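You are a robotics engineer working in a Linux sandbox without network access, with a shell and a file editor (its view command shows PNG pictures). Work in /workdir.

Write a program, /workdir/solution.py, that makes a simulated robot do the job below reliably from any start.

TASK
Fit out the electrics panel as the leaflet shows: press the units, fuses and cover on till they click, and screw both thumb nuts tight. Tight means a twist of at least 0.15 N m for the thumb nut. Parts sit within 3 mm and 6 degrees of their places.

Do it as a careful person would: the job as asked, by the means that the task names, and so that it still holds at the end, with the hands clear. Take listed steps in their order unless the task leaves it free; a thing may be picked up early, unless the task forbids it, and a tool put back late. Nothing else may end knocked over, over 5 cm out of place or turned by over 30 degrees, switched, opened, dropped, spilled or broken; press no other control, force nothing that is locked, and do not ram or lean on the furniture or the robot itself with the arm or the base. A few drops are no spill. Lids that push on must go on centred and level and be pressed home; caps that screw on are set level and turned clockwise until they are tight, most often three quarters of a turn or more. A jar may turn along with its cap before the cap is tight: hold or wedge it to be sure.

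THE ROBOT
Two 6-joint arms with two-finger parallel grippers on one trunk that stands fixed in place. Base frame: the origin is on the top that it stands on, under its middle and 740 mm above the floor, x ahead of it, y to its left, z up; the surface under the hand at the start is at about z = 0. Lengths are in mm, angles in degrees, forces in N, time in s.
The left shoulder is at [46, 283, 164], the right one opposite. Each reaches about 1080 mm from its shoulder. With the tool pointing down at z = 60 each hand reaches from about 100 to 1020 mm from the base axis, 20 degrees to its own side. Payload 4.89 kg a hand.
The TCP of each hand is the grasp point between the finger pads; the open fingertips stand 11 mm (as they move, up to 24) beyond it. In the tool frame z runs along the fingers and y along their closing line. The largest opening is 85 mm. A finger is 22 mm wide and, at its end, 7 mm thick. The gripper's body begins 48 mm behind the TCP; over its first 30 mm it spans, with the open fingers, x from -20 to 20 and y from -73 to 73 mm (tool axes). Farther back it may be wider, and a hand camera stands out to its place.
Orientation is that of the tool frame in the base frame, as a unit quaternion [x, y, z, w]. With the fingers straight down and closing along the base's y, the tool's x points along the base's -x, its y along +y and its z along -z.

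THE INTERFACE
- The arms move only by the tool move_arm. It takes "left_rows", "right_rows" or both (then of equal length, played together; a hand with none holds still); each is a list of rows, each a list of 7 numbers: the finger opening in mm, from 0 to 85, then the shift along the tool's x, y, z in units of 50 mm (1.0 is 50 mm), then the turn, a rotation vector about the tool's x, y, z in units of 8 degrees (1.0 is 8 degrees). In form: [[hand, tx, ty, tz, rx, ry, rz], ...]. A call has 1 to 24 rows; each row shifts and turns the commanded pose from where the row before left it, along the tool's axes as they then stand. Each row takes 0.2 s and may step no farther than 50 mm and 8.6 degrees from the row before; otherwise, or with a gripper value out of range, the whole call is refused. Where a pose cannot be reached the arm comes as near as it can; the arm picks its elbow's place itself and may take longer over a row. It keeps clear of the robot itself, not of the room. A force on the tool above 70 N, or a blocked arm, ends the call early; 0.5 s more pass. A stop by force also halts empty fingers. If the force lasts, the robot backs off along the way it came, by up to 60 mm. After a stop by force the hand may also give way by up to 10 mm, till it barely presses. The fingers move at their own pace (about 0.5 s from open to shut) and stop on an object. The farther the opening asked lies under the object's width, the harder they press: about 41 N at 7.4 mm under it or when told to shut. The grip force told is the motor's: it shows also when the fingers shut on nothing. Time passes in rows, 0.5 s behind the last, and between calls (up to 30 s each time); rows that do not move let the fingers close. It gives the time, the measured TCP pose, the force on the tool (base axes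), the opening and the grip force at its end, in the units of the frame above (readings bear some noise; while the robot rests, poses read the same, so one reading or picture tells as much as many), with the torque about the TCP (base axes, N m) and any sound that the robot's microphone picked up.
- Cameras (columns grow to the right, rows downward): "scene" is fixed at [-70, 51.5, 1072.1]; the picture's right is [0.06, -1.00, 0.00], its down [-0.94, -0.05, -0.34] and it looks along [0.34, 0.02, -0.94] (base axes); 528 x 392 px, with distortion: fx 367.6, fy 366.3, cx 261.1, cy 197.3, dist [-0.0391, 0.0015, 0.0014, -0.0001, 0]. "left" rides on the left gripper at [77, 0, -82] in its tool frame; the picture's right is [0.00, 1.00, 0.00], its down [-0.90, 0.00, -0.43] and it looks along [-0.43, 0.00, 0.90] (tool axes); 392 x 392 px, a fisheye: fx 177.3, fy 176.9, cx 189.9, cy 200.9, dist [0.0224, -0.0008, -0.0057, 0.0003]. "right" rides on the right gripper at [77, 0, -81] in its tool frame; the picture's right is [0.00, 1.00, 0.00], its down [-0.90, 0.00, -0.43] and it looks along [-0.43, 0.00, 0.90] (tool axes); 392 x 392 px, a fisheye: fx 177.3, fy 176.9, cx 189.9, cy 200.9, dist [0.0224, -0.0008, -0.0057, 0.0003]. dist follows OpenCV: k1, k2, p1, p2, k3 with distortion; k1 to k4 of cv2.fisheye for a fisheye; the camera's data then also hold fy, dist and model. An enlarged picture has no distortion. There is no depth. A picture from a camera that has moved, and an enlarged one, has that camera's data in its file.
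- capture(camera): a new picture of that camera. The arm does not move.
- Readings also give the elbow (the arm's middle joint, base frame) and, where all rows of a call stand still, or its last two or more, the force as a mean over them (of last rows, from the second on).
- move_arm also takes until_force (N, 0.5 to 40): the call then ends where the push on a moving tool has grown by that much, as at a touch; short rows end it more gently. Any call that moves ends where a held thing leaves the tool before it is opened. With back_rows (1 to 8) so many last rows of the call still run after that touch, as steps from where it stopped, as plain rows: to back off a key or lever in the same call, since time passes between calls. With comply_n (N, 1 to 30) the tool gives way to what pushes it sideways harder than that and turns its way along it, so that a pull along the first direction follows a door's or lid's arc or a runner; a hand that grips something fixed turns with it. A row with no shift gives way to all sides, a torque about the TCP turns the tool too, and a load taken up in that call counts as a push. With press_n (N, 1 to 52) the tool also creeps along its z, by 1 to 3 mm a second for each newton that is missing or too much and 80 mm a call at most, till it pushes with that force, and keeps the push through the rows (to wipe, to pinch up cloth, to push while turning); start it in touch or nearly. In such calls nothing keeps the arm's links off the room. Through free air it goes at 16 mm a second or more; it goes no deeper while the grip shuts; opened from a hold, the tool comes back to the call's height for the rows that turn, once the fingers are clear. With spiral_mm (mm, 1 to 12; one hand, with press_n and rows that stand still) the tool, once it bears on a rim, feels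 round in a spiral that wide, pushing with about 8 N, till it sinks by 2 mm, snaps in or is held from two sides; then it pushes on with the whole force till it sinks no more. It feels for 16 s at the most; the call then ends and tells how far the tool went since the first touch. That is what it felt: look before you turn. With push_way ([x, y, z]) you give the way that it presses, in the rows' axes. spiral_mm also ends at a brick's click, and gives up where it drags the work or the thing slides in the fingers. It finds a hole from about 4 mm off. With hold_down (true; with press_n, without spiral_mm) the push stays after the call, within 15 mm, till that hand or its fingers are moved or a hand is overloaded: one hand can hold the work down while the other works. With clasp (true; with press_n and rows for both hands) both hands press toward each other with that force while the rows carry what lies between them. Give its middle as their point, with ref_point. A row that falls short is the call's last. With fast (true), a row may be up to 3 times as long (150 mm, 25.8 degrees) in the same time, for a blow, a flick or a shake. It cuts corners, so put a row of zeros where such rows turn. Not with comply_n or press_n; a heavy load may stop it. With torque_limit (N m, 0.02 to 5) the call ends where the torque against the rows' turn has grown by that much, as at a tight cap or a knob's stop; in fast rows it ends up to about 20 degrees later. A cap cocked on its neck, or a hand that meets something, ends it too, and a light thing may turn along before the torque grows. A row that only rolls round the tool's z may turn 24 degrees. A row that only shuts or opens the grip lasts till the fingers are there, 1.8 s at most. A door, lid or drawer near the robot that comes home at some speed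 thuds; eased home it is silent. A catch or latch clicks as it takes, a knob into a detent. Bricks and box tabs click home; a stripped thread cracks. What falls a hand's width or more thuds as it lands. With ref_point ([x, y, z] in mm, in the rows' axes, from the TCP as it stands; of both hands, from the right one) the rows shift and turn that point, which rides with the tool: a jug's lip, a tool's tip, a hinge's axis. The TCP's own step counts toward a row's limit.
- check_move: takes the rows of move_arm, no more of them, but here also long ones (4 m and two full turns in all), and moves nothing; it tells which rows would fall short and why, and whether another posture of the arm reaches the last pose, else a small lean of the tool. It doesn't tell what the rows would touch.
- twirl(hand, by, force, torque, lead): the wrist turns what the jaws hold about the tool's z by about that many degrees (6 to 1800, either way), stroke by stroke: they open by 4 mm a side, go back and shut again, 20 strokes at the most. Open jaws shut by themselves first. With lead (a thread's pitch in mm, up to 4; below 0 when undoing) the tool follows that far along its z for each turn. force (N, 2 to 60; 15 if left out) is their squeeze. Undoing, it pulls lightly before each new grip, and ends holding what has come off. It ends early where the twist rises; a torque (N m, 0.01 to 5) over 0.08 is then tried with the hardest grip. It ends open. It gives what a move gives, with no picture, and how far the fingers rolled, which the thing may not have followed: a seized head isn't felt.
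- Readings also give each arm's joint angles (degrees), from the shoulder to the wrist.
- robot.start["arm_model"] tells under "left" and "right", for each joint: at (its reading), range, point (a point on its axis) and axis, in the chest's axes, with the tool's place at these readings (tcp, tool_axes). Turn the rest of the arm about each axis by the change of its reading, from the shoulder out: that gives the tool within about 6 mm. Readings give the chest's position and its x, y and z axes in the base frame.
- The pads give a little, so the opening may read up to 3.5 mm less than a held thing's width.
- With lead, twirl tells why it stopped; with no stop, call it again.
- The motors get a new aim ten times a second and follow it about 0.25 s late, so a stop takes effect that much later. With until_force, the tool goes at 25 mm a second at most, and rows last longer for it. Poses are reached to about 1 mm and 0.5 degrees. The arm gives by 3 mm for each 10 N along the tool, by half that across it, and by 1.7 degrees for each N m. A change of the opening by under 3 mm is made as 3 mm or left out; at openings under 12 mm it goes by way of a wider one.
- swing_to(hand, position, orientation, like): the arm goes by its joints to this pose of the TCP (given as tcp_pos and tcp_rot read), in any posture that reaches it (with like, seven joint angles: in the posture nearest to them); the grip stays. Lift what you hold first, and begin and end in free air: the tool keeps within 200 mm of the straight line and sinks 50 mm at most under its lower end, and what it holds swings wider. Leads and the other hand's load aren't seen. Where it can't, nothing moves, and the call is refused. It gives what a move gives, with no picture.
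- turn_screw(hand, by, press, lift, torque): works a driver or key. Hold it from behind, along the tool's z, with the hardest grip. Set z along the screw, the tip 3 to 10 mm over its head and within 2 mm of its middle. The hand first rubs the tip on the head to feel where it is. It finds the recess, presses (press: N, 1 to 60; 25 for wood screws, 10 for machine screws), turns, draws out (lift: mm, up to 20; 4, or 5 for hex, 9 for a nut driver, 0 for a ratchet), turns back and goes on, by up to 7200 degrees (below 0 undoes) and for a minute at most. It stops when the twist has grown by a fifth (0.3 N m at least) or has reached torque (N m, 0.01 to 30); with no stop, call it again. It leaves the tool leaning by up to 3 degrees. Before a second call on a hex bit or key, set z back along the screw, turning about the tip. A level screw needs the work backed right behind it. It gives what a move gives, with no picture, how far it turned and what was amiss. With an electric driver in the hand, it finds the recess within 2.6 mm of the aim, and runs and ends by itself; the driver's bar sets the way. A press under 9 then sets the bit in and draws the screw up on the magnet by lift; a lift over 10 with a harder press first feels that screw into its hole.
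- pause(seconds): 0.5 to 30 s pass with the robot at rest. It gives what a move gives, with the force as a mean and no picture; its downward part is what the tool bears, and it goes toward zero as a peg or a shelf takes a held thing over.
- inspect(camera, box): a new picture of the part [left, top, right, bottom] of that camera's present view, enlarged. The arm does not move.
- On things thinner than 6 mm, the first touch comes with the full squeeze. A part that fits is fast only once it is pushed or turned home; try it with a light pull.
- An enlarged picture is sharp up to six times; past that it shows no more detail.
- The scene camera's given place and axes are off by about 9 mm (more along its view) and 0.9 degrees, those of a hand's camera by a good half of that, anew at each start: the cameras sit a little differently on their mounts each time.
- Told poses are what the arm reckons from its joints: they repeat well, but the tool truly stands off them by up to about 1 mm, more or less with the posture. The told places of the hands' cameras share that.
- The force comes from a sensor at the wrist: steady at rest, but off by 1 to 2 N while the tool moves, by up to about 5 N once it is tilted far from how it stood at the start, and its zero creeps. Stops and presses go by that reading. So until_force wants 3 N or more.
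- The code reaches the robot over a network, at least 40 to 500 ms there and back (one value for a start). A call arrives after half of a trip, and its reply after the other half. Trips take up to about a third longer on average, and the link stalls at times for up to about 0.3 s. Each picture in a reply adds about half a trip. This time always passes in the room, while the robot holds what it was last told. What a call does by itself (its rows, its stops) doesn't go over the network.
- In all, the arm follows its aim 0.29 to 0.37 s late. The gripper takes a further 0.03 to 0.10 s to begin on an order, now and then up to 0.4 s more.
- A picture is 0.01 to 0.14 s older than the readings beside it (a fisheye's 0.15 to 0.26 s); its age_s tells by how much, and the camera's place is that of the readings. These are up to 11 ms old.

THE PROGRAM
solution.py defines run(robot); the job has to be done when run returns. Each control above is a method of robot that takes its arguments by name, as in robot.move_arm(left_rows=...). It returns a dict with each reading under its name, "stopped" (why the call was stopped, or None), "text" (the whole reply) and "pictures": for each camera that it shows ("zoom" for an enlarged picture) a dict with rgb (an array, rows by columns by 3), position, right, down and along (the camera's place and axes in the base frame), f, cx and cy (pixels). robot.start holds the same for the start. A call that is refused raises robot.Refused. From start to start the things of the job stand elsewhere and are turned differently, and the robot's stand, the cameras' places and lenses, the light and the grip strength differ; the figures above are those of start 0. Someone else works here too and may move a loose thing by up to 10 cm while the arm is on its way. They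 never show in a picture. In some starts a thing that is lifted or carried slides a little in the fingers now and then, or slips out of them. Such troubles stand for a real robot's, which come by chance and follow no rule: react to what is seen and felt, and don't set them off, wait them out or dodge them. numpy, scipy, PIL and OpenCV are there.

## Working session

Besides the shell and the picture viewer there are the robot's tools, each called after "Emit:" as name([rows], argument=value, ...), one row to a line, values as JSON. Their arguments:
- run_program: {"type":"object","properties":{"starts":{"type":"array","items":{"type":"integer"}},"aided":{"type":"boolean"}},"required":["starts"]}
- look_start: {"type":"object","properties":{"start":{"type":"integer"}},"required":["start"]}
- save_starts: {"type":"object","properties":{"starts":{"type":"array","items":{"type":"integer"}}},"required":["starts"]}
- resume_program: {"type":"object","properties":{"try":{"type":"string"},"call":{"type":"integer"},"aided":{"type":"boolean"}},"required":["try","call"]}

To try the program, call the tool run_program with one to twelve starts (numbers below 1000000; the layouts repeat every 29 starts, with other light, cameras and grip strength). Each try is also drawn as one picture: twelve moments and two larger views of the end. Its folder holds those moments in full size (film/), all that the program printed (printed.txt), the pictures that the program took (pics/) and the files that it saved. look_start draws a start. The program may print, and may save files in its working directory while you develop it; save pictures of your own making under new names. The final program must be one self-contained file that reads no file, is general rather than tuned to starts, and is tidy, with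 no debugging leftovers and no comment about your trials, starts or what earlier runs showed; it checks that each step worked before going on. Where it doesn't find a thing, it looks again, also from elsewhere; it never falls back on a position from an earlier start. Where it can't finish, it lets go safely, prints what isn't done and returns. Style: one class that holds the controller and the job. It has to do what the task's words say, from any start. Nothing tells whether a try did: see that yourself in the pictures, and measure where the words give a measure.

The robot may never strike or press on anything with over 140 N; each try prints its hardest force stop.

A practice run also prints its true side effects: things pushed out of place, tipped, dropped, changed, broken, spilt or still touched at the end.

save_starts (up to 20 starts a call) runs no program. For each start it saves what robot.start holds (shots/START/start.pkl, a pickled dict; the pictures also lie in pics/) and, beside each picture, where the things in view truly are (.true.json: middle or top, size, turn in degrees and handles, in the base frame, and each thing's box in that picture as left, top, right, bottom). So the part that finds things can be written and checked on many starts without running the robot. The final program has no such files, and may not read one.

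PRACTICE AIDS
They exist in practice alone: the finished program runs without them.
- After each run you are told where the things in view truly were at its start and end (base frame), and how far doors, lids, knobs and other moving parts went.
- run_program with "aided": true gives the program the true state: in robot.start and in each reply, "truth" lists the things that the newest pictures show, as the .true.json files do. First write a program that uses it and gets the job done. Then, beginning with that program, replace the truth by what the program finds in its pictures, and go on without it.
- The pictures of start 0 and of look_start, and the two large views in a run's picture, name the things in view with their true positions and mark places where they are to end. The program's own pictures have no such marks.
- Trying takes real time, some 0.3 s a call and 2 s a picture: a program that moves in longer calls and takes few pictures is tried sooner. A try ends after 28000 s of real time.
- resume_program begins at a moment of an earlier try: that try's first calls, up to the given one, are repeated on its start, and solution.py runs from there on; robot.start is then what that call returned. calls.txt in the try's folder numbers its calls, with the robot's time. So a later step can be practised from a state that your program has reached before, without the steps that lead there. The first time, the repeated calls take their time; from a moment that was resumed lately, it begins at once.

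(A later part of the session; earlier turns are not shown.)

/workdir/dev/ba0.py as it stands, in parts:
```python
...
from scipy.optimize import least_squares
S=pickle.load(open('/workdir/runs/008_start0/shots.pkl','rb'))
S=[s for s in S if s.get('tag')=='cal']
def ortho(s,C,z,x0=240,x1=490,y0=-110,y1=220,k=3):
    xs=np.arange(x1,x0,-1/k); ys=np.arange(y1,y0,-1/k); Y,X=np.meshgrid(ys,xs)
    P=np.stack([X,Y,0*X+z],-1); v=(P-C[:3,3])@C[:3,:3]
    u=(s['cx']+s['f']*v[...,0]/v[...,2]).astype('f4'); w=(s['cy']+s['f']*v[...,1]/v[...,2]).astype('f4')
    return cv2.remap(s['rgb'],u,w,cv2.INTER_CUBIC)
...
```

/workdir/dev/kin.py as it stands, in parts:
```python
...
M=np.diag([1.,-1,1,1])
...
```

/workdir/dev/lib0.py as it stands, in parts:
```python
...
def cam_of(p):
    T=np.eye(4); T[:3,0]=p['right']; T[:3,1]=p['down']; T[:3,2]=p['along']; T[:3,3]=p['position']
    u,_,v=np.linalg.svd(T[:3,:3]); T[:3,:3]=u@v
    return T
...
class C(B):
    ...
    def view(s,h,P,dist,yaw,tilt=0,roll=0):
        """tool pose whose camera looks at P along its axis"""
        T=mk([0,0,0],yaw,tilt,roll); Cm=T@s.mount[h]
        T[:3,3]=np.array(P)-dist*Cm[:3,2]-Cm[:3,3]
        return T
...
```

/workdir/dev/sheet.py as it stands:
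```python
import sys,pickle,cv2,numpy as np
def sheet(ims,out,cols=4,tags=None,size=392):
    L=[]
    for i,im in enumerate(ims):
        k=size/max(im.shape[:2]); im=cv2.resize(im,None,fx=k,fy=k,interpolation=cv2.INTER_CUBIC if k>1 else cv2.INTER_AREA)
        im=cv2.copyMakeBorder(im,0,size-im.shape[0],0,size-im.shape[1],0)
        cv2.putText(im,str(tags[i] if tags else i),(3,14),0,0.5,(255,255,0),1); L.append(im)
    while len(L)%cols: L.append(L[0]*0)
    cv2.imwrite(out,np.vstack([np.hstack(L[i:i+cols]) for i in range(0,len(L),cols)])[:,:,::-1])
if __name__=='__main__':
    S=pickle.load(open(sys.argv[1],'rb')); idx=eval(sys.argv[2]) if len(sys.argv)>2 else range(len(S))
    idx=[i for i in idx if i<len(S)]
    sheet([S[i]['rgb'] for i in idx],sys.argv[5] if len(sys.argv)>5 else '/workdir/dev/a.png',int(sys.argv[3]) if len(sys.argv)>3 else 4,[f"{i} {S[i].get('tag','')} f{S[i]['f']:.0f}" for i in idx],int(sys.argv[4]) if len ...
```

View /workdir/dev/a.png

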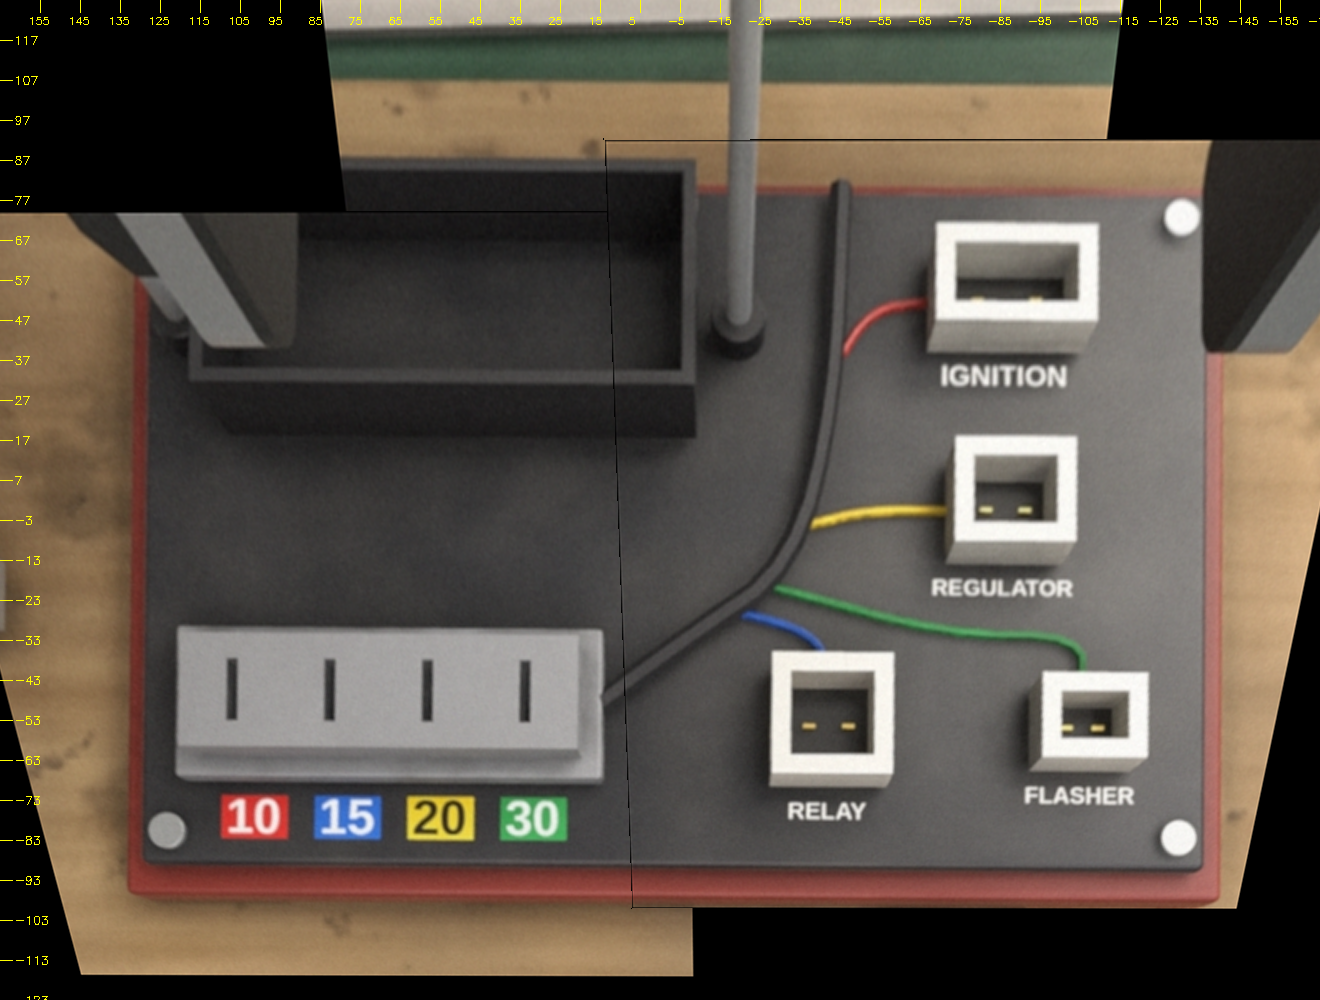

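```bash
cd /workdir; cat > dev/ba1.py <<'E'
import sys,pickle,cv2,numpy as np,itertools
sys.path.insert(0,'/workdir/dev')
from lib0 import cam_of
from ba0 import S,ortho
from scipy.spatial.transform import Rotation as Rot
from scipy.optimize import least_squares
sift=cv2.SIFT_create(contrastThreshold=0.02)
F=[]
for s in S:
    k,d=sift.detectAndCompute(cv2.cvtColor(s['rgb'],cv2.COLOR_RGB2GRAY),None)
    uv=np.array([p.pt for p in k]); r=np.c_[(uv-[s['cx'],s['cy']])/s['f'],np.ones(len(uv))]; r/=np.linalg.norm(r,axis=1)[:,None]
    C=cam_of(s); w=r@C[:3,:3].T; g=C[:3,3]+w*((28-C[2,3])/w[:,2])[:,None]
    F.append((r,d,g,C))
bf=cv2.BFMatcher(); I=[];J=[];A=[];B=[]
for i,j in itertools.combinations(range(len(S)),2):
    if i//3==j//3: continue
    for m,n in bf.knnMatch(F[i][1],F[j][1],k=2):
        if m.distance<0.65*n.distance and np.linalg.norm(F[i][2][m.queryIdx]-F[j][2][m.trainIdx])<22:
            I.append(i);J.append(j);A.append(F[i][0][m.queryIdx]);B.append(F[j][0][m.trainIdx])
I,J,A,B=map(np.array,(I,J,A,B)); print(len(I))
C0=np.array([f[3] for f in F]); H=np.array([s['hand']=='left' for s in S])*1
def se3(x):
    T=np.eye(4); T[:3,:3]=Rot.from_rotvec(np.radians(x[3:])).as_matrix(); T[:3,3]=x[:3]; return T
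def cams(x):
    D=np.array([se3(x[:6]),se3(x[6:12])]); return C0@D[H]
def res(x):
    C=cams(x); a=np.einsum('nij,nj->ni',C[I,:3,:3],A); b=np.einsum('nij,nj->ni',C[J,:3,:3],B)
    n=np.cross(a,b); return np.einsum('ni,ni->n',C[I,:3,3]-C[J,:3,3],n)/(np.linalg.norm(n,axis=1)+0.02)
x=np.zeros(12)
for sc in (3,1,0.4):
    x=least_squares(res,x,loss='cauchy',f_scale=sc).x; print(np.round(x,2),np.median(np.abs(res(x))))
C=cams(x); a=np.einsum('nij,nj->ni',C[I,:3,:3],A); b=np.einsum('nij,nj->ni',C[J,:3,:3],B)
n=np.cross(a,b); t=np.einsum('ni,ni->n',np.cross(C[J,:3,3]-C[I,:3,3],b),n)/(n*n).sum(1); P=C[I,:3,3]+a*t[:,None]
ok=(np.abs(res(x))<0.5)&(np.linalg.norm(n,axis=1)>0.4)
print(np.histogram(P[ok,2],np.arange(5,50,1))[0])
pickle.dump(x,open('/workdir/dev/he0.pkl','wb'))
ims=[]
for z in (24,28,36,40):
    acc=0;cnt=0
    for s,c in zip(S,C):
        o=ortho(s,c,z,260,470,-100,210,3).astype('f4'); acc=acc+o; cnt=cnt+(o.sum(2)>0)[...,None]
    im=(acc/np.maximum(cnt,1)).astype('u1')
    for xx in range(263,470,10): cv2.line(im,(0,(470-xx)*3),(8,(470-xx)*3),(255,255,0)); cv2.putText(im,str(xx-363),(10,(470-xx)*3+4),0,.35,(255,255,0))
    for y in range(-85,210,20): cv2.line(im,((210-y)*3,0),((210-y)*3,12),(255,255,0)); cv2.putText(im,str(y-55),((210-y)*3-12,24),0,.35,(255,255,0))
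    ims.append(im)
cv2.imwrite('/workdir/dev/a.png',np.vstack([np.hstack(ims[:2]),np.hstack(ims[2:])])[:,:,::-1])
E
python3 dev/ba1.py
```

```text
16883
[ 8.100e-01  2.780e+00  4.182e+01 -5.100e-01  1.700e-01 -3.900e-01
 -3.570e+00  1.010e+00  4.354e+01  2.700e-01 -2.800e-01 -1.000e-02] 0.3359308164963405
[ 0.83  2.7  17.96 -0.55  0.17 -0.54 -4.12  1.08 19.49  0.29 -0.23 -0.09] 0.2856383373148063
[ 0.74  2.75 14.41 -0.53  0.18 -0.57 -3.94  1.52 15.28  0.38 -0.26 -0.05] 0.2578664390012187
[   1    0    0    1    0    0    4    2   18    7    2    0    3    6
    4   13   11    4   10    1    6   11   46  113  159  173  366 2272
  452  243  110   53   50   38   24   20   25   46   40   15   14   10
    8    4]
```

View /workdir/dev/a.png

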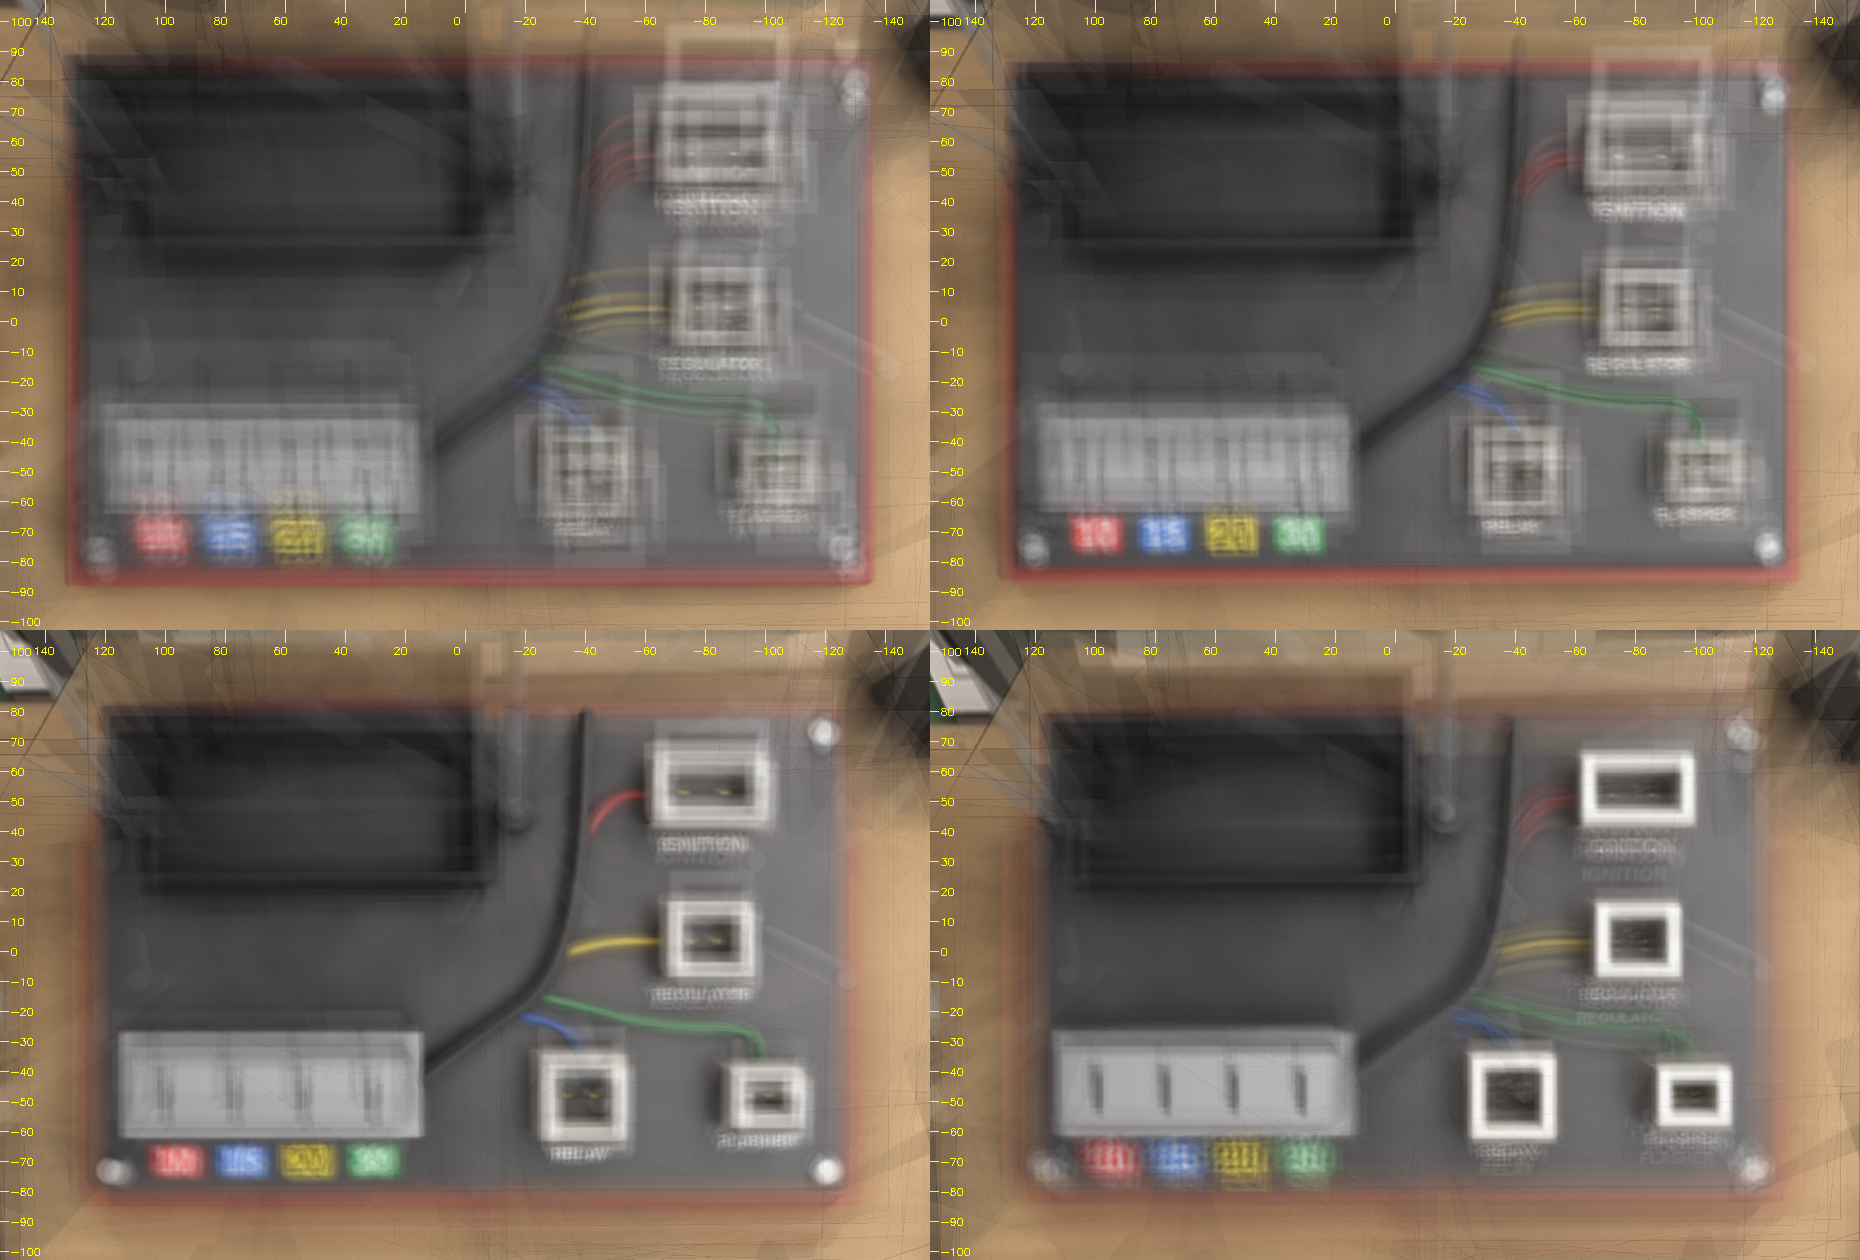

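```bash
mkdir -p /workdir/dev/src; cd /workdir/dev; cat > src/a_geom.py <<'E'
import itertools
from types import SimpleNamespace as Record

import cv2
import numpy as np
from scipy.spatial.transform import Rotation

# ----------------------------------------------------------------------------
# Poses. Lengths are in mm, angles in degrees, poses are 4 x 4 matrices.
# ----------------------------------------------------------------------------

X, Y, Z = np.eye(3)


def unit(v):
    v = np.asarray(v, float)
    return v / np.maximum(np.linalg.norm(v, axis=-1, keepdims=True), 1e-9)


def pose(position=(0, 0, 0), rotation=np.eye(3)):
    T = np.eye(4)
    T[:3, :3], T[:3, 3] = rotation, position
    return T


def turn(vector):
    """The rotation matrix of a rotation vector."""
    return Rotation.from_rotvec(np.radians(vector)).as_matrix()


def turn_of(R):
    """The rotation vector of a rotation matrix."""
    return np.degrees(Rotation.from_matrix(R[..., :3, :3]).as_rotvec())


def angle_between(a, b):
    return np.degrees(np.arccos(np.clip(np.sum(unit(a) * unit(b), -1), -1, 1)))


def frame(position, z, x):
    """The pose with this z axis whose x axis is nearest to the given one."""
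    z = unit(z)
    y = unit(np.cross(z, x))
    return pose(position, np.column_stack([np.cross(y, z), y, z]))


def inverse(T):
    return pose(-T[:3, :3].T @ T[:3, 3], T[:3, :3].T)


def apply(T, points):
    return np.asarray(points, float) @ T[:3, :3].T + T[:3, 3]


def moved(T, shift):
    """T shifted along the axes that it is given in."""
    return pose(T[:3, 3] + shift, T[:3, :3])


def nudged(T, step):
    """T shifted by step[:3] and turned about its own origin by step[3:]."""
    return pose(T[:3, 3] + step[:3], turn(step[3:]) @ T[:3, :3])


def difference(A, B):
    """The step that takes B to A."""
    return np.r_[A[:3, 3] - B[:3, 3], turn_of(A[:3, :3] @ B[:3, :3].T)]


def pointing_down(position, yaw=0.0):
    return pose(position, turn(Z * yaw) @ np.diag([-1.0, 1.0, -1.0]))


# ----------------------------------------------------------------------------
# Shapes. Everything is made of convex solids and of flat marks on them.
# ----------------------------------------------------------------------------


def outline(sides):
    if sides == 4:
        return np.array([[1.0, 1], [-1, 1], [-1, -1], [1, -1]])
    angles = np.arange(sides) * 2 * np.pi / sides
    return np.column_stack([np.cos(angles), np.sin(angles)])


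def solid(colour, rings, at=(0, 0), sides=4, rounding=0.0):
    """A convex solid through level rings (z, size along x, size along y), bottom to top."""
    low, high = rings[0][0] + rounding, rings[-1][0] - rounding
    corners = np.array([
        np.c_[at + outline(sides) * (np.array(size) / 2 - rounding), np.full(sides, np.clip(z, low, high))]
        for z, *size in rings])
    walls = unit(np.cross(np.roll(corners, -1, 1)[:-1] - corners[:-1], corners[1:] - corners[:-1]))
    normals = np.vstack([walls.reshape(-1, 3), -Z, Z])
    offsets = (corners.reshape(-1, 3) @ normals.T).max(0) + rounding
    return Record(colour=colour, corners=corners, walls=walls, rounding=rounding, normals=normals, offsets=offsets)


def box(colour, size, z, at=(0, 0), rounding=0.0):
    return solid(colour, [(z[0], *size), (z[1], *size)], at, 4, rounding)


def drum(colour, diameter, z, at=(0, 0), rounding=0.0, sides=20):
    return solid(colour, [(z[0], diameter, diameter), (z[1], diameter, diameter)], at, sides, rounding)


def mark(size, z, at=(0, 0), sides=4, facing=1, colour=None):
    """A label or the rim of a hole on a level face."""
    return Record(corners=np.c_[at + outline(sides) * np.array(size) / 2, np.full(sides, z)],
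                  normal=Z * facing, colour=colour)


def placed(solids, T):
    """The solids as they stand at T."""
    R = T[:3, :3]
    return [Record(colour=s.colour, corners=apply(T, s.corners), walls=s.walls @ R.T, rounding=s.rounding,
                   normals=s.normals @ R.T, offsets=s.offsets + s.normals @ R.T @ T[:3, 3]) for s in solids]


def gaps(points, solids):
    """How far each point is at least from the nearest solid; below 0 inside one."""
    result = np.full(len(points), np.inf)
    for s in solids:
        result = np.minimum(result, (points @ s.normals.T - s.offsets).max(1))
    return result


def hidden(points, eye, solids, margin=-0.3):
    """Which points the solids, grown by the margin, hide from the eye."""
    result = np.zeros(len(points), bool)
    rays = eye - points
    for s in solids:
        rate = rays @ s.normals.T
        rate = np.where(np.abs(rate) < 1e-9, 1e-9, rate)
        cross = (s.offsets + margin - points @ s.normals.T) / rate
        enter = np.where(rate < 0, cross, 0).max(1)
        result |= np.maximum(enter, 0) < np.where(rate > 0, cross, 1).min(1).clip(None, 1)
    return result


def edges_of(solids, marks, step):
    """Points along all edges, with the way of the edge and the normals of the faces that meet there."""
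    lines = []
    for s in solids:
        rings, sides = s.corners.shape[:2]
        faces = np.concatenate([np.tile(s.normals[-2], (1, sides, 1)), s.walls, np.tile(s.normals[-1], (1, sides, 1))])
        for r, k in itertools.product(range(rings), range(sides)):
            start = s.corners[r, k]
            lines.append((start, s.corners[r, (k + 1) % sides], faces[r, k], faces[r + 1, k], s.rounding, s.colour))
            if r + 1 < rings:
                lines.append((start, s.corners[r + 1, k], s.walls[r, k - 1], s.walls[r, k], s.rounding, s.colour))
    for m in marks:
        lines += [(a, b, m.normal, m.normal, 0.0, m.colour) for a, b in zip(m.corners, np.roll(m.corners, -1, 0))]
    rows = []
    for a, b, n1, n2, rounding, colour in lines:
        count = max(1, int(np.linalg.norm(b - a) / step + 0.37))
        rows += [(a + (b - a) * (i + 0.5) / count, unit(b - a), n1, n2, rounding, colour) for i in range(count)]
    points, ways, n1, n2, rounding, colour = (np.array(column) for column in zip(*rows))
    bend = np.sum(n1 * n2, 1)
    return Record(points=points, ways=ways, n1=n1, n2=n2, rounding=rounding, colour=colour,
                  flat=bend > 0.9999, smooth=(bend > 0.9) & (bend <= 0.9999))


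def shape(solids, marks=(), step=2.5):
    return Record(solids=list(solids), marks=list(marks), edges=edges_of(solids, marks, step))
E
cat > src/b_edge.py <<'E'

# ----------------------------------------------------------------------------
# Fitting shapes to the edges in pictures. A view is an enlarged picture with
# its camera's pose, its lens and the solids that may hide something in it.
# ----------------------------------------------------------------------------


def project(view, points):
    v = (points - view.camera[:3, 3]) @ view.camera[:3, :3]
    return view.centre + view.f * v[..., :2] / np.maximum(v[..., 2:], 1.0)


def sample(image, uv):
    """The image at the pixel positions uv (rows x columns x 2)."""
    return cv2.remap(image, uv.astype(np.float32), None, cv2.INTER_LINEAR, borderMode=cv2.BORDER_REPLICATE)


def in_picture(view, uv, border=4):
    return np.all((uv > border) & (uv < np.array(view.rgb.shape[1::-1]) - 1 - border), -1)


def tone(view, blur):
    """The picture, blurred, on a scale that evens out edges in bright and in dark places."""
    if blur not in view.tones:
        view.tones[blur] = np.log(cv2.GaussianBlur(view.rgb.astype(np.float32), (0, 0), blur) + 25)
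    return view.tones[blur]


def visible_edges(model, T, view):
    """The edge points of the model at T that the view shows, and how their pixels move with them."""
    e, eye = model.edges, apply(inverse(T), view.camera[:3, 3])
    rays = unit(eye - e.points)
    d1, d2 = np.sum(e.n1 * rays, 1), np.sum(e.n2 * rays, 1)
    rim = (d1 > 0) != (d2 > 0)
    keep = np.flatnonzero(np.where(e.flat, d1 > 0.25, rim | (~e.smooth & (np.minimum(d1, d2) > 0.15))))
    rim, middle = rim[keep], unit(e.n1[keep] + e.n2[keep])
    across = unit(np.cross(e.ways[keep], rays[keep]))
    across *= np.where(np.sum(across * middle, 1) < 0, -1.0, 1.0)[:, None]
    points = e.points[keep] + e.rounding[keep, None] * np.where(rim[:, None], across, middle)
    world = apply(T, points)
    uv = project(view, world)
    seen = in_picture(view, uv) & ~hidden(points, eye, model.solids)
    seen[seen] = ~hidden(world[seen], view.camera[:3, 3], view.screens, 0.5)
    keep, rim, world, uv, across = keep[seen], rim[seen], world[seen], uv[seen], across[seen] @ T[:3, :3].T
    along = unit(project(view, world + 0.1 * e.ways[keep] @ T[:3, :3].T) - uv)
    normal = along[:, ::-1] * [1, -1]
    normal *= np.where(np.sum(normal * (project(view, world + 0.1 * across) - uv), 1) < 0, -1.0, 1.0)[:, None]
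    depth = (world - view.camera[:3, 3]) @ view.camera[:3, 2]
    slope = np.c_[normal, -np.sum(normal * (uv - view.centre), 1) / view.f] @ view.camera[:3, :3].T
    trust = np.where(rim | e.flat[keep], 1.0, 0.5 / (1 + e.rounding[keep]) ** 2)
    return Record(index=keep, rim=rim, world=world, uv=uv, along=along, normal=normal, slope=slope,
                  scale=view.f / depth, trust=trust, colour=e.colour[keep])


def match_edges(model, T, view, reach):
    """Adds to the visible edges how far (mm) the picture's nearest edge lies from each, and how clear it is."""
    m = visible_edges(model, T, view)
    m.offset = m.clear = np.zeros(len(m.uv))
    if not len(m.uv):
        return m
    half = 12
    pitch = max(0.6, reach * np.median(m.scale) / half)
    blur = 0.8 if pitch < 1.1 else 1.4 if pitch < 2.2 else 2.4
    steps = np.arange(-half - 2, half + 3) * pitch
    line = m.uv[:, None] + steps[:, None] * m.normal[:, None]
    lanes = [sample(tone(view, blur), line + side * 2 * blur * m.along[:, None]) for side in (-1, 0, 1)]
    profile = sum(lanes) / 3
    rise = np.linalg.norm(profile[:, 2:] - profile[:, :-2], axis=2) / (2 * pitch)
    drift = np.linalg.norm(lanes[2] - lanes[0], axis=2)[:, 1:-1] / (4 * blur)
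    strength = np.maximum(rise - drift, 0) * blur
    clear = strength ** 2 / (strength ** 2 + 0.025 ** 2)
    peak = (rise[:, 1:-1] >= rise[:, :-2]) & (rise[:, 1:-1] >= rise[:, 2:])
    near = np.exp(-2 * (steps[2:-2] / (reach * m.scale[:, None])) ** 2)
    merit = peak * near * clear[:, 1:-1] * strength[:, 1:-1] ** 0.3
    best, rows = merit.argmax(1), np.arange(len(m.uv))
    a, b, c = (rise[rows, best + i] for i in range(3))
    fraction = np.clip(0.5 * (a - c) / np.minimum(a - 2 * b + c, -1e-9), -0.5, 0.5)
    m.offset = (steps[best + 2] + fraction * pitch) / m.scale
    m.clear = clear[rows, best + 1] * (merit[rows, best] > 0)
    return m


def edge_rows(m, centre):
    """How the matched offsets change with a step (shift, and turn about the centre) of the model."""
    return np.c_[m.slope, np.radians(np.cross(m.world - centre, m.slope))]


def edge_weights(m, residual, width):
    return m.trust * m.clear / (1 + (residual / width) ** 2) ** 2
E
cat > devutil.py <<'E'
import sys,pickle,glob
sys.path.insert(0,'/workdir/dev')
def load(*names):
    g={}
    for f in sorted(glob.glob('/workdir/dev/src/*.py')):
        if not names or f.split('/')[-1][0] in names: exec(compile(open(f).read(),f,'exec'),g)
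    return g
E
cat > panelfit.py <<'E'
from devutil import *
globals().update(load('a','b'))
from lib0 import cam_of
from sheet import sheet
D=dict(zp=22.,zs=32.5,zf=35.,zt=45.,zc=23.5,zstud=140.,
 ix=55.,iy=-85.,iw=31.,ih=15.,rx=3.,ry=-85.,rw=21.,rh=17.,ex=-50.,ey=-41.,ew=21.,eh=21.,fx=-50.,fy=-104.,fw=17.,fh=11.,wall=5.,
 bx=-47.,by=68.,pitch=24.,sl=15.,sw=2.5,bw=30.,bl=99.,lx=-74.,ly=68.,lw=11.,ll=17.,cx=77.,cy=126.,cd=9.,
 tx=48.,ty=54.,tw=47.,tl=115.,twall=3.,sx=48.,sy=54.,sp=72.,sd=6.,pw=166.,pl=266.,basew=37.,basel=106.,zb=26.)
def panel(d):
    d=Record(**d); S=[];M=[]
    for x,y,w,h in[(d.ix,d.iy,d.iw,d.ih),(d.rx,d.ry,d.rw,d.rh),(d.ex,d.ey,d.ew,d.eh),(d.fx,d.fy,d.fw,d.fh)]:
        S.append(box('white',(h+2*d.wall,w+2*d.wall),(d.zp,d.zs),(x,y))); M.append(mark((h,w),d.zs,(x,y)))
    S.append(box('grey',(d.bw,d.bl),(d.zb,d.zf),(d.bx,d.by)))
    S.append(box('grey',(d.basew,d.basel),(d.zp,d.zb),(d.bx,d.by)))
    for i in range(4):
        M.append(mark((d.sl,d.sw),d.zf,(d.bx,d.by+(i-1.5)*d.pitch))); M.append(mark((d.lw,d.ll),d.zp,(d.lx,d.ly+(i-1.5)*d.pitch)))
    for a in(1,-1):
        for b in(1,-1): M.append(mark((d.cd,d.cd),d.zc,(a*d.cx,b*d.cy),sides=12))
    S.append(box('dark',(d.tw+2*d.twall,d.tl+2*d.twall),(d.zp,d.zt),(d.tx,d.ty))); M.append(mark((d.tw,d.tl),d.zt,(d.tx,d.ty)))
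    for a in(1,-1): S.append(drum('grey',d.sd,(40,d.zstud),(d.sx,d.sy+a*d.sp),sides=16))
    return shape(S,M,2.03)
S=[s for s in pickle.load(open('/workdir/runs/008_start0/shots.pkl','rb')) if s.get('tag')=='cal']
grp=[i//3 for i in range(len(S))]
S2=pickle.load(open('/workdir/runs/006_start0/shots.pkl','rb'))[10:28]; S+=S2; grp+=list(range(grp[-1]+1,grp[-1]+1+len(S2)))
S2=pickle.load(open('/workdir/runs/007_start0/shots.pkl','rb'))[15:19]; S+=S2; grp+=[grp[-1]+1]*2+[grp[-1]+2]*2
def mkview(s,C): return Record(rgb=s['rgb'],f=s['f'],centre=np.array([s['cx'],s['cy']]),camera=C,screens=[],tones={})
def draw(model,T,v,k=2):
    im=cv2.resize(v.rgb,None,fx=k,fy=k,interpolation=cv2.INTER_CUBIC); m=visible_edges(model,T,v)
    for p in m.uv: cv2.circle(im,tuple(np.round(((p+.5)*k-.5)*16).astype(int)),16,(255,0,255),-1,cv2.LINE_AA,4)
    return im
if __name__=='__main__':
    V=[mkview(s,cam_of(s)) for s in S]
    he={'right':np.array([.8,2.7,0,-.53,.18,-.55]),'left':np.array([-4,1.4,1,.35,-.25,-.05])}
    he={h:pose(x[:3],turn(x[3:])) for h,x in he.items()}
    T=pose((363,55,0)); keys=list(D); G=max(grp)+1; dg=np.zeros((G,6))
    nk=len(keys); n=nk+6+12+6*G
    for it,reach in enumerate([4,4,3,3,2,2,1.5,1.5,1,1,.8,.8,.8,.8]):
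        mod=panel(D); dP=[]
        for k in keys:
            e=panel({**D,k:D[k]+1e-4}).edges.points; dP.append((e-mod.edges.points)/1e-4 if e.shape==mod.edges.points.shape else 0*mod.edges.points)
        dP=np.array(dP); H=np.zeros((n,n)); b=np.zeros(n); rs=[]
        for s,v,g in zip(S,V,grp):
            C0=cam_of(s)@he[s['hand']]; v.camera=nudged(C0,dg[g])
            m=match_edges(mod,T,v,reach)
            if not len(m.uv): continue
            J=np.zeros((len(m.uv),n)); J[:,:nk]=np.einsum('knj,nj->nk',dP[:,m.index]@T[:3,:3].T,m.slope)
            J[:,nk:nk+6]=edge_rows(m,T[:3,3]); Jc=-edge_rows(m,v.camera[:3,3]); R=v.camera[:3,:3]
            o=nk+6+(6 if s['hand']=='left' else 0); J[:,o:o+3]=Jc[:,:3]@R; J[:,o+3:o+6]=Jc[:,3:]@R
            J[:,nk+18+6*g:nk+24+6*g]=Jc
            w=edge_weights(m,m.offset,reach/2.5)/(reach*0.4)**2; H+=J.T@(J*w[:,None]); b+=J.T@(w*m.offset); rs.append(m.offset[m.clear>.5])
        pr=np.r_[np.full(nk,1/3**2),1e-2,1e-2,1e6,1e2,1e2,1,np.full(12,1e-2),np.tile([1/.4**2]*3+[1/.05**2]*3,G)]
        H+=np.diag(pr); b[nk+18:]-=pr[nk+18:]*dg.ravel()
        x=np.linalg.solve(H,b)
        for k,dx in zip(keys,x): D[k]+=dx
        T=nudged(T,x[nk:nk+6])
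        for h,o in(('right',nk+6),('left',nk+12)): he[h]=he[h]@pose(x[o:o+3],turn(x[o+3:o+6]))
        dg+=x[nk+18:].reshape(G,6)
        print(it,reach,np.median(np.abs(np.concatenate(rs))).round(3),difference(T,np.eye(4)).round(2),[difference(he[h],np.eye(4)).round(2) for h in he])
    print({k:round(float(v),2) for k,v in D.items()}); print(dg.round(2))
    pickle.dump((D,T,he),open('/workdir/dev/panel.pkl','wb'))
    mod=panel(D); sheet([draw(mod,T,V[i]) for i in(0,1,2,13,58,59)],'/workdir/dev/a.png',3,size=640)
E
time python3 panelfit.py
```

```text
0 4 1.178 [ 3.6281e+02  5.4930e+01 -0.0000e+00 -1.0000e-01 -2.0000e-02  4.0000e-02] [array([ 0.87,  3.34, -0.38, -0.43,  0.2 , -0.5 ]), array([-4.08,  1.01,  0.91,  0.28, -0.27, -0.05])]
1 4 0.968 [ 3.6271e+02  5.4810e+01 -0.0000e+00 -1.6000e-01 -4.0000e-02  8.0000e-02] [array([ 0.92,  3.73, -0.33, -0.35,  0.21, -0.48]), array([-4.42,  0.78,  1.38,  0.25, -0.24, -0.05])]
2 3 0.726 [ 3.6269e+02  5.4740e+01  0.0000e+00 -1.4000e-01 -8.0000e-02  8.0000e-02] [array([ 1.06,  3.97, -0.11, -0.3 ,  0.2 , -0.46]), array([-4.51,  0.89,  1.85,  0.3 , -0.24, -0.04])]
3 3 0.662 [ 3.6269e+02  5.4680e+01  0.0000e+00 -1.0000e-01 -1.1000e-01  7.0000e-02] [array([ 1.17,  4.11, -0.09, -0.27,  0.19, -0.45]), array([-4.58,  1.12,  2.13,  0.36, -0.24, -0.04])]
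4 2 0.538 [ 3.6263e+02  5.4690e+01  0.0000e+00 -6.0000e-02 -1.5000e-01  7.0000e-02] [array([ 1.23,  4.13,  0.11, -0.26,  0.19, -0.46]), array([-4.65,  1.27,  2.41,  0.4 , -0.23, -0.05])]
5 2 0.486 [ 3.6258e+02  5.4710e+01  0.0000e+00 -3.0000e-02 -1.7000e-01  7.0000e-02] [array([ 1.26,  4.19,  0.21, -0.25,  0.18, -0.47]), array([-4.73,  1.31,  2.65,  0.42, -0.22, -0.06])]
6 1.5 0.408 [ 3.6254e+02  5.4700e+01  0.0000e+00 -1.0000e-02 -1.8000e-01  6.0000e-02] [array([ 1.33,  4.18,  0.39, -0.26,  0.17, -0.47]), array([-4.75,  1.16,  2.89,  0.41, -0.21, -0.06])]
7 1.5 0.369 [ 3.6248e+02  5.4670e+01  0.0000e+00  1.0000e-02 -1.9000e-01  6.0000e-02] [array([ 1.36,  4.15,  0.54, -0.26,  0.16, -0.47]), array([-4.79,  1.01,  3.04,  0.38, -0.2 , -0.06])]
8 1 0.311 [ 3.6244e+02  5.4630e+01 -0.0000e+00  1.0000e-02 -1.9000e-01  5.0000e-02] [array([ 1.39,  4.05,  0.71, -0.29,  0.16, -0.46]), array([-4.73,  0.78,  3.19,  0.34, -0.21, -0.07])]
9 1 0.288 [ 3.6241e+02  5.4600e+01 -0.0000e+00  1.0000e-02 -1.8000e-01  4.0000e-02] [array([ 1.4 ,  3.99,  0.81, -0.3 ,  0.16, -0.46]), array([-4.67,  0.57,  3.28,  0.3 , -0.22, -0.07])]
10 0.8 0.259 [ 3.624e+02  5.458e+01 -0.000e+00  0.000e+00 -1.800e-01  3.000e-02] [array([ 1.39,  3.92,  0.87, -0.32,  0.17, -0.45]), array([-4.62,  0.38,  3.29,  0.26, -0.23, -0.07])]
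11 0.8 0.246 [ 3.6241e+02  5.4560e+01 -0.0000e+00 -1.0000e-02 -1.7000e-01  2.0000e-02] [array([ 1.38,  3.88,  0.91, -0.33,  0.17, -0.44]), array([-4.58,  0.24,  3.29,  0.23, -0.24, -0.07])]
12 0.8 0.236 [ 3.6243e+02  5.4550e+01 -0.0000e+00 -2.0000e-02 -1.7000e-01  1.0000e-02] [array([ 1.36,  3.86,  0.94, -0.34,  0.18, -0.43]), array([-4.54,  0.15,  3.29,  0.22, -0.25, -0.06])]
13 0.8 0.23 [ 3.6244e+02  5.4540e+01 -0.0000e+00 -3.0000e-02 -1.6000e-01 -1.0000e-02] [array([ 1.35,  3.85,  0.95, -0.35,  0.18, -0.41]), array([-4.5 ,  0.08,  3.28,  0.2 , -0.25, -0.05])]
{'zp': 24.2, 'zs': 32.84, 'zf': 36.49, 'zt': 45.83, 'zc': 23.78, 'zstud': 136.89, 'ix': 55.14, 'iy': -84.9, 'iw': 30.5, 'ih': 14.52, 'rx': 3.29, 'ry': -85.0, 'rw': 20.41, 'rh': 21.1, 'ex': -50.47, 'ey': -39.97, 'ew': 20.4, 'eh': 20.42, 'fx': -50.46, 'fy': -104.71, 'fw': 17.13, 'fh': 11.38, 'wall': 5.02, 'bx': -46.39, 'by': 69.61, 'pitch': 23.9, 'sl': 19.99, 'sw': 1.95, 'bw': 27.78, 'bl': 103.15, 'lx': -72.75, 'ly': 67.82, 'lw': 13.69, 'll': 16.97, 'cx': 77.76, 'cy': 125.73, 'cd': 8.71, 'tx': 47.74, 'ty': 54.42, 'tw': 47.25, 'tl': 113.49, 'twall': 3.22, 'sx': 48.89, 'sy': 54.33, 'sp': 70.57, 'sd': 5.88, 'pw': 166.0, 'pl': 266.0, 'basew': 38.44, 'basel': 103.54, 'zb': 26.35}
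[[-0.07  0.24 -0.52  0.05  0.04 -0.03]
 [ 1.16  0.02 -0.63 -0.02  0.06 -0.  ]
 [-0.21  0.05  0.57  0.1  -0.03 -0.04]
 [-0.12  0.79 -0.23  0.08 -0.14  0.03]
 [-0.01  0.82  0.56 -0.12 -0.08  0.03]
 [ 0.28  0.64 -1.    0.06  0.01  0.03]
 [ 0.83  0.76  0.79 -0.03  0.08  0.11]
 [-0.87  0.58 -0.66 -0.04  0.05 -0.14]
 [-2.5   0.61  1.39  0.03  0.13 -0.01]
 [ 0.32 -0.31 -0.29  0.03  0.04 -0.01]
 [ 0.9  -0.21 -0.19  0.01  0.02 -0.  ]
 [ 0.13 -0.47  0.55  0.01 -0.04  0.01]
 [-0.29 -0.5  -0.07 -0.09 -0.09  0.  ]
 [ 0.03  0.24  0.47 -0.01 -0.01  0.01]
 [-0.07 -0.59 -0.13 -0.03  0.07 -0.01]
 [ 0.49 -0.83 -0.04  0.17  0.15 -0.08]
 [-0.04  0.46 -0.55 -0.09 -0.11  0.05]
 [-2.32 -0.52  0.98 -0.06  0.13  0.01]
 [ 0.09  0.49  0.    0.03 -0.01  0.01]
 [-0.27  0.24  0.06  0.02  0.01  0.01]
 [-0.32  0.18 -0.21  0.01  0.03 -0.  ]
 [-0.19  0.43 -0.03  0.03  0.    0.01]
 [ 0.53  0.07  0.5   0.   -0.04 -0.01]
 [-0.05 -0.15  0.09 -0.01  0.01 -0.  ]
 [ 0.82  0.52  0.43  0.05 -0.05 -0.02]
 [ 0.47  0.39  0.42  0.04 -0.02 -0.  ]
 [ 0.28  0.31  0.01  0.02 -0.02 -0.01]
 [ 0.29  0.34  0.02  0.02 -0.02 -0.  ]
 [ 0.21 -0.03 -0.58 -0.01 -0.01 -0.01]
 [-0.23 -0.1   0.05  0.01 -0.01 -0.  ]
 [ 0.16 -0.86 -0.07 -0.05 -0.    0.03]
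 [ 0.28 -0.74 -0.04 -0.05 -0.01  0.01]
 [-0.24 -0.46 -0.23 -0.03  0.01  0.01]
 [-0.16 -0.44 -0.04 -0.03  0.01  0.01]
 [ 0.32 -0.55 -0.8  -0.04 -0.06  0.01]
 [-0.32 -0.96  0.55  0.01  0.02 -0.03]
 [ 0.83 -0.92 -0.16 -0.07 -0.05 -0.03]
 [-0.12  0.44 -0.29  0.04  0.01  0.1 ]]
real	0m49.720s
user	1m4.420s
sys	0m0.592s
```

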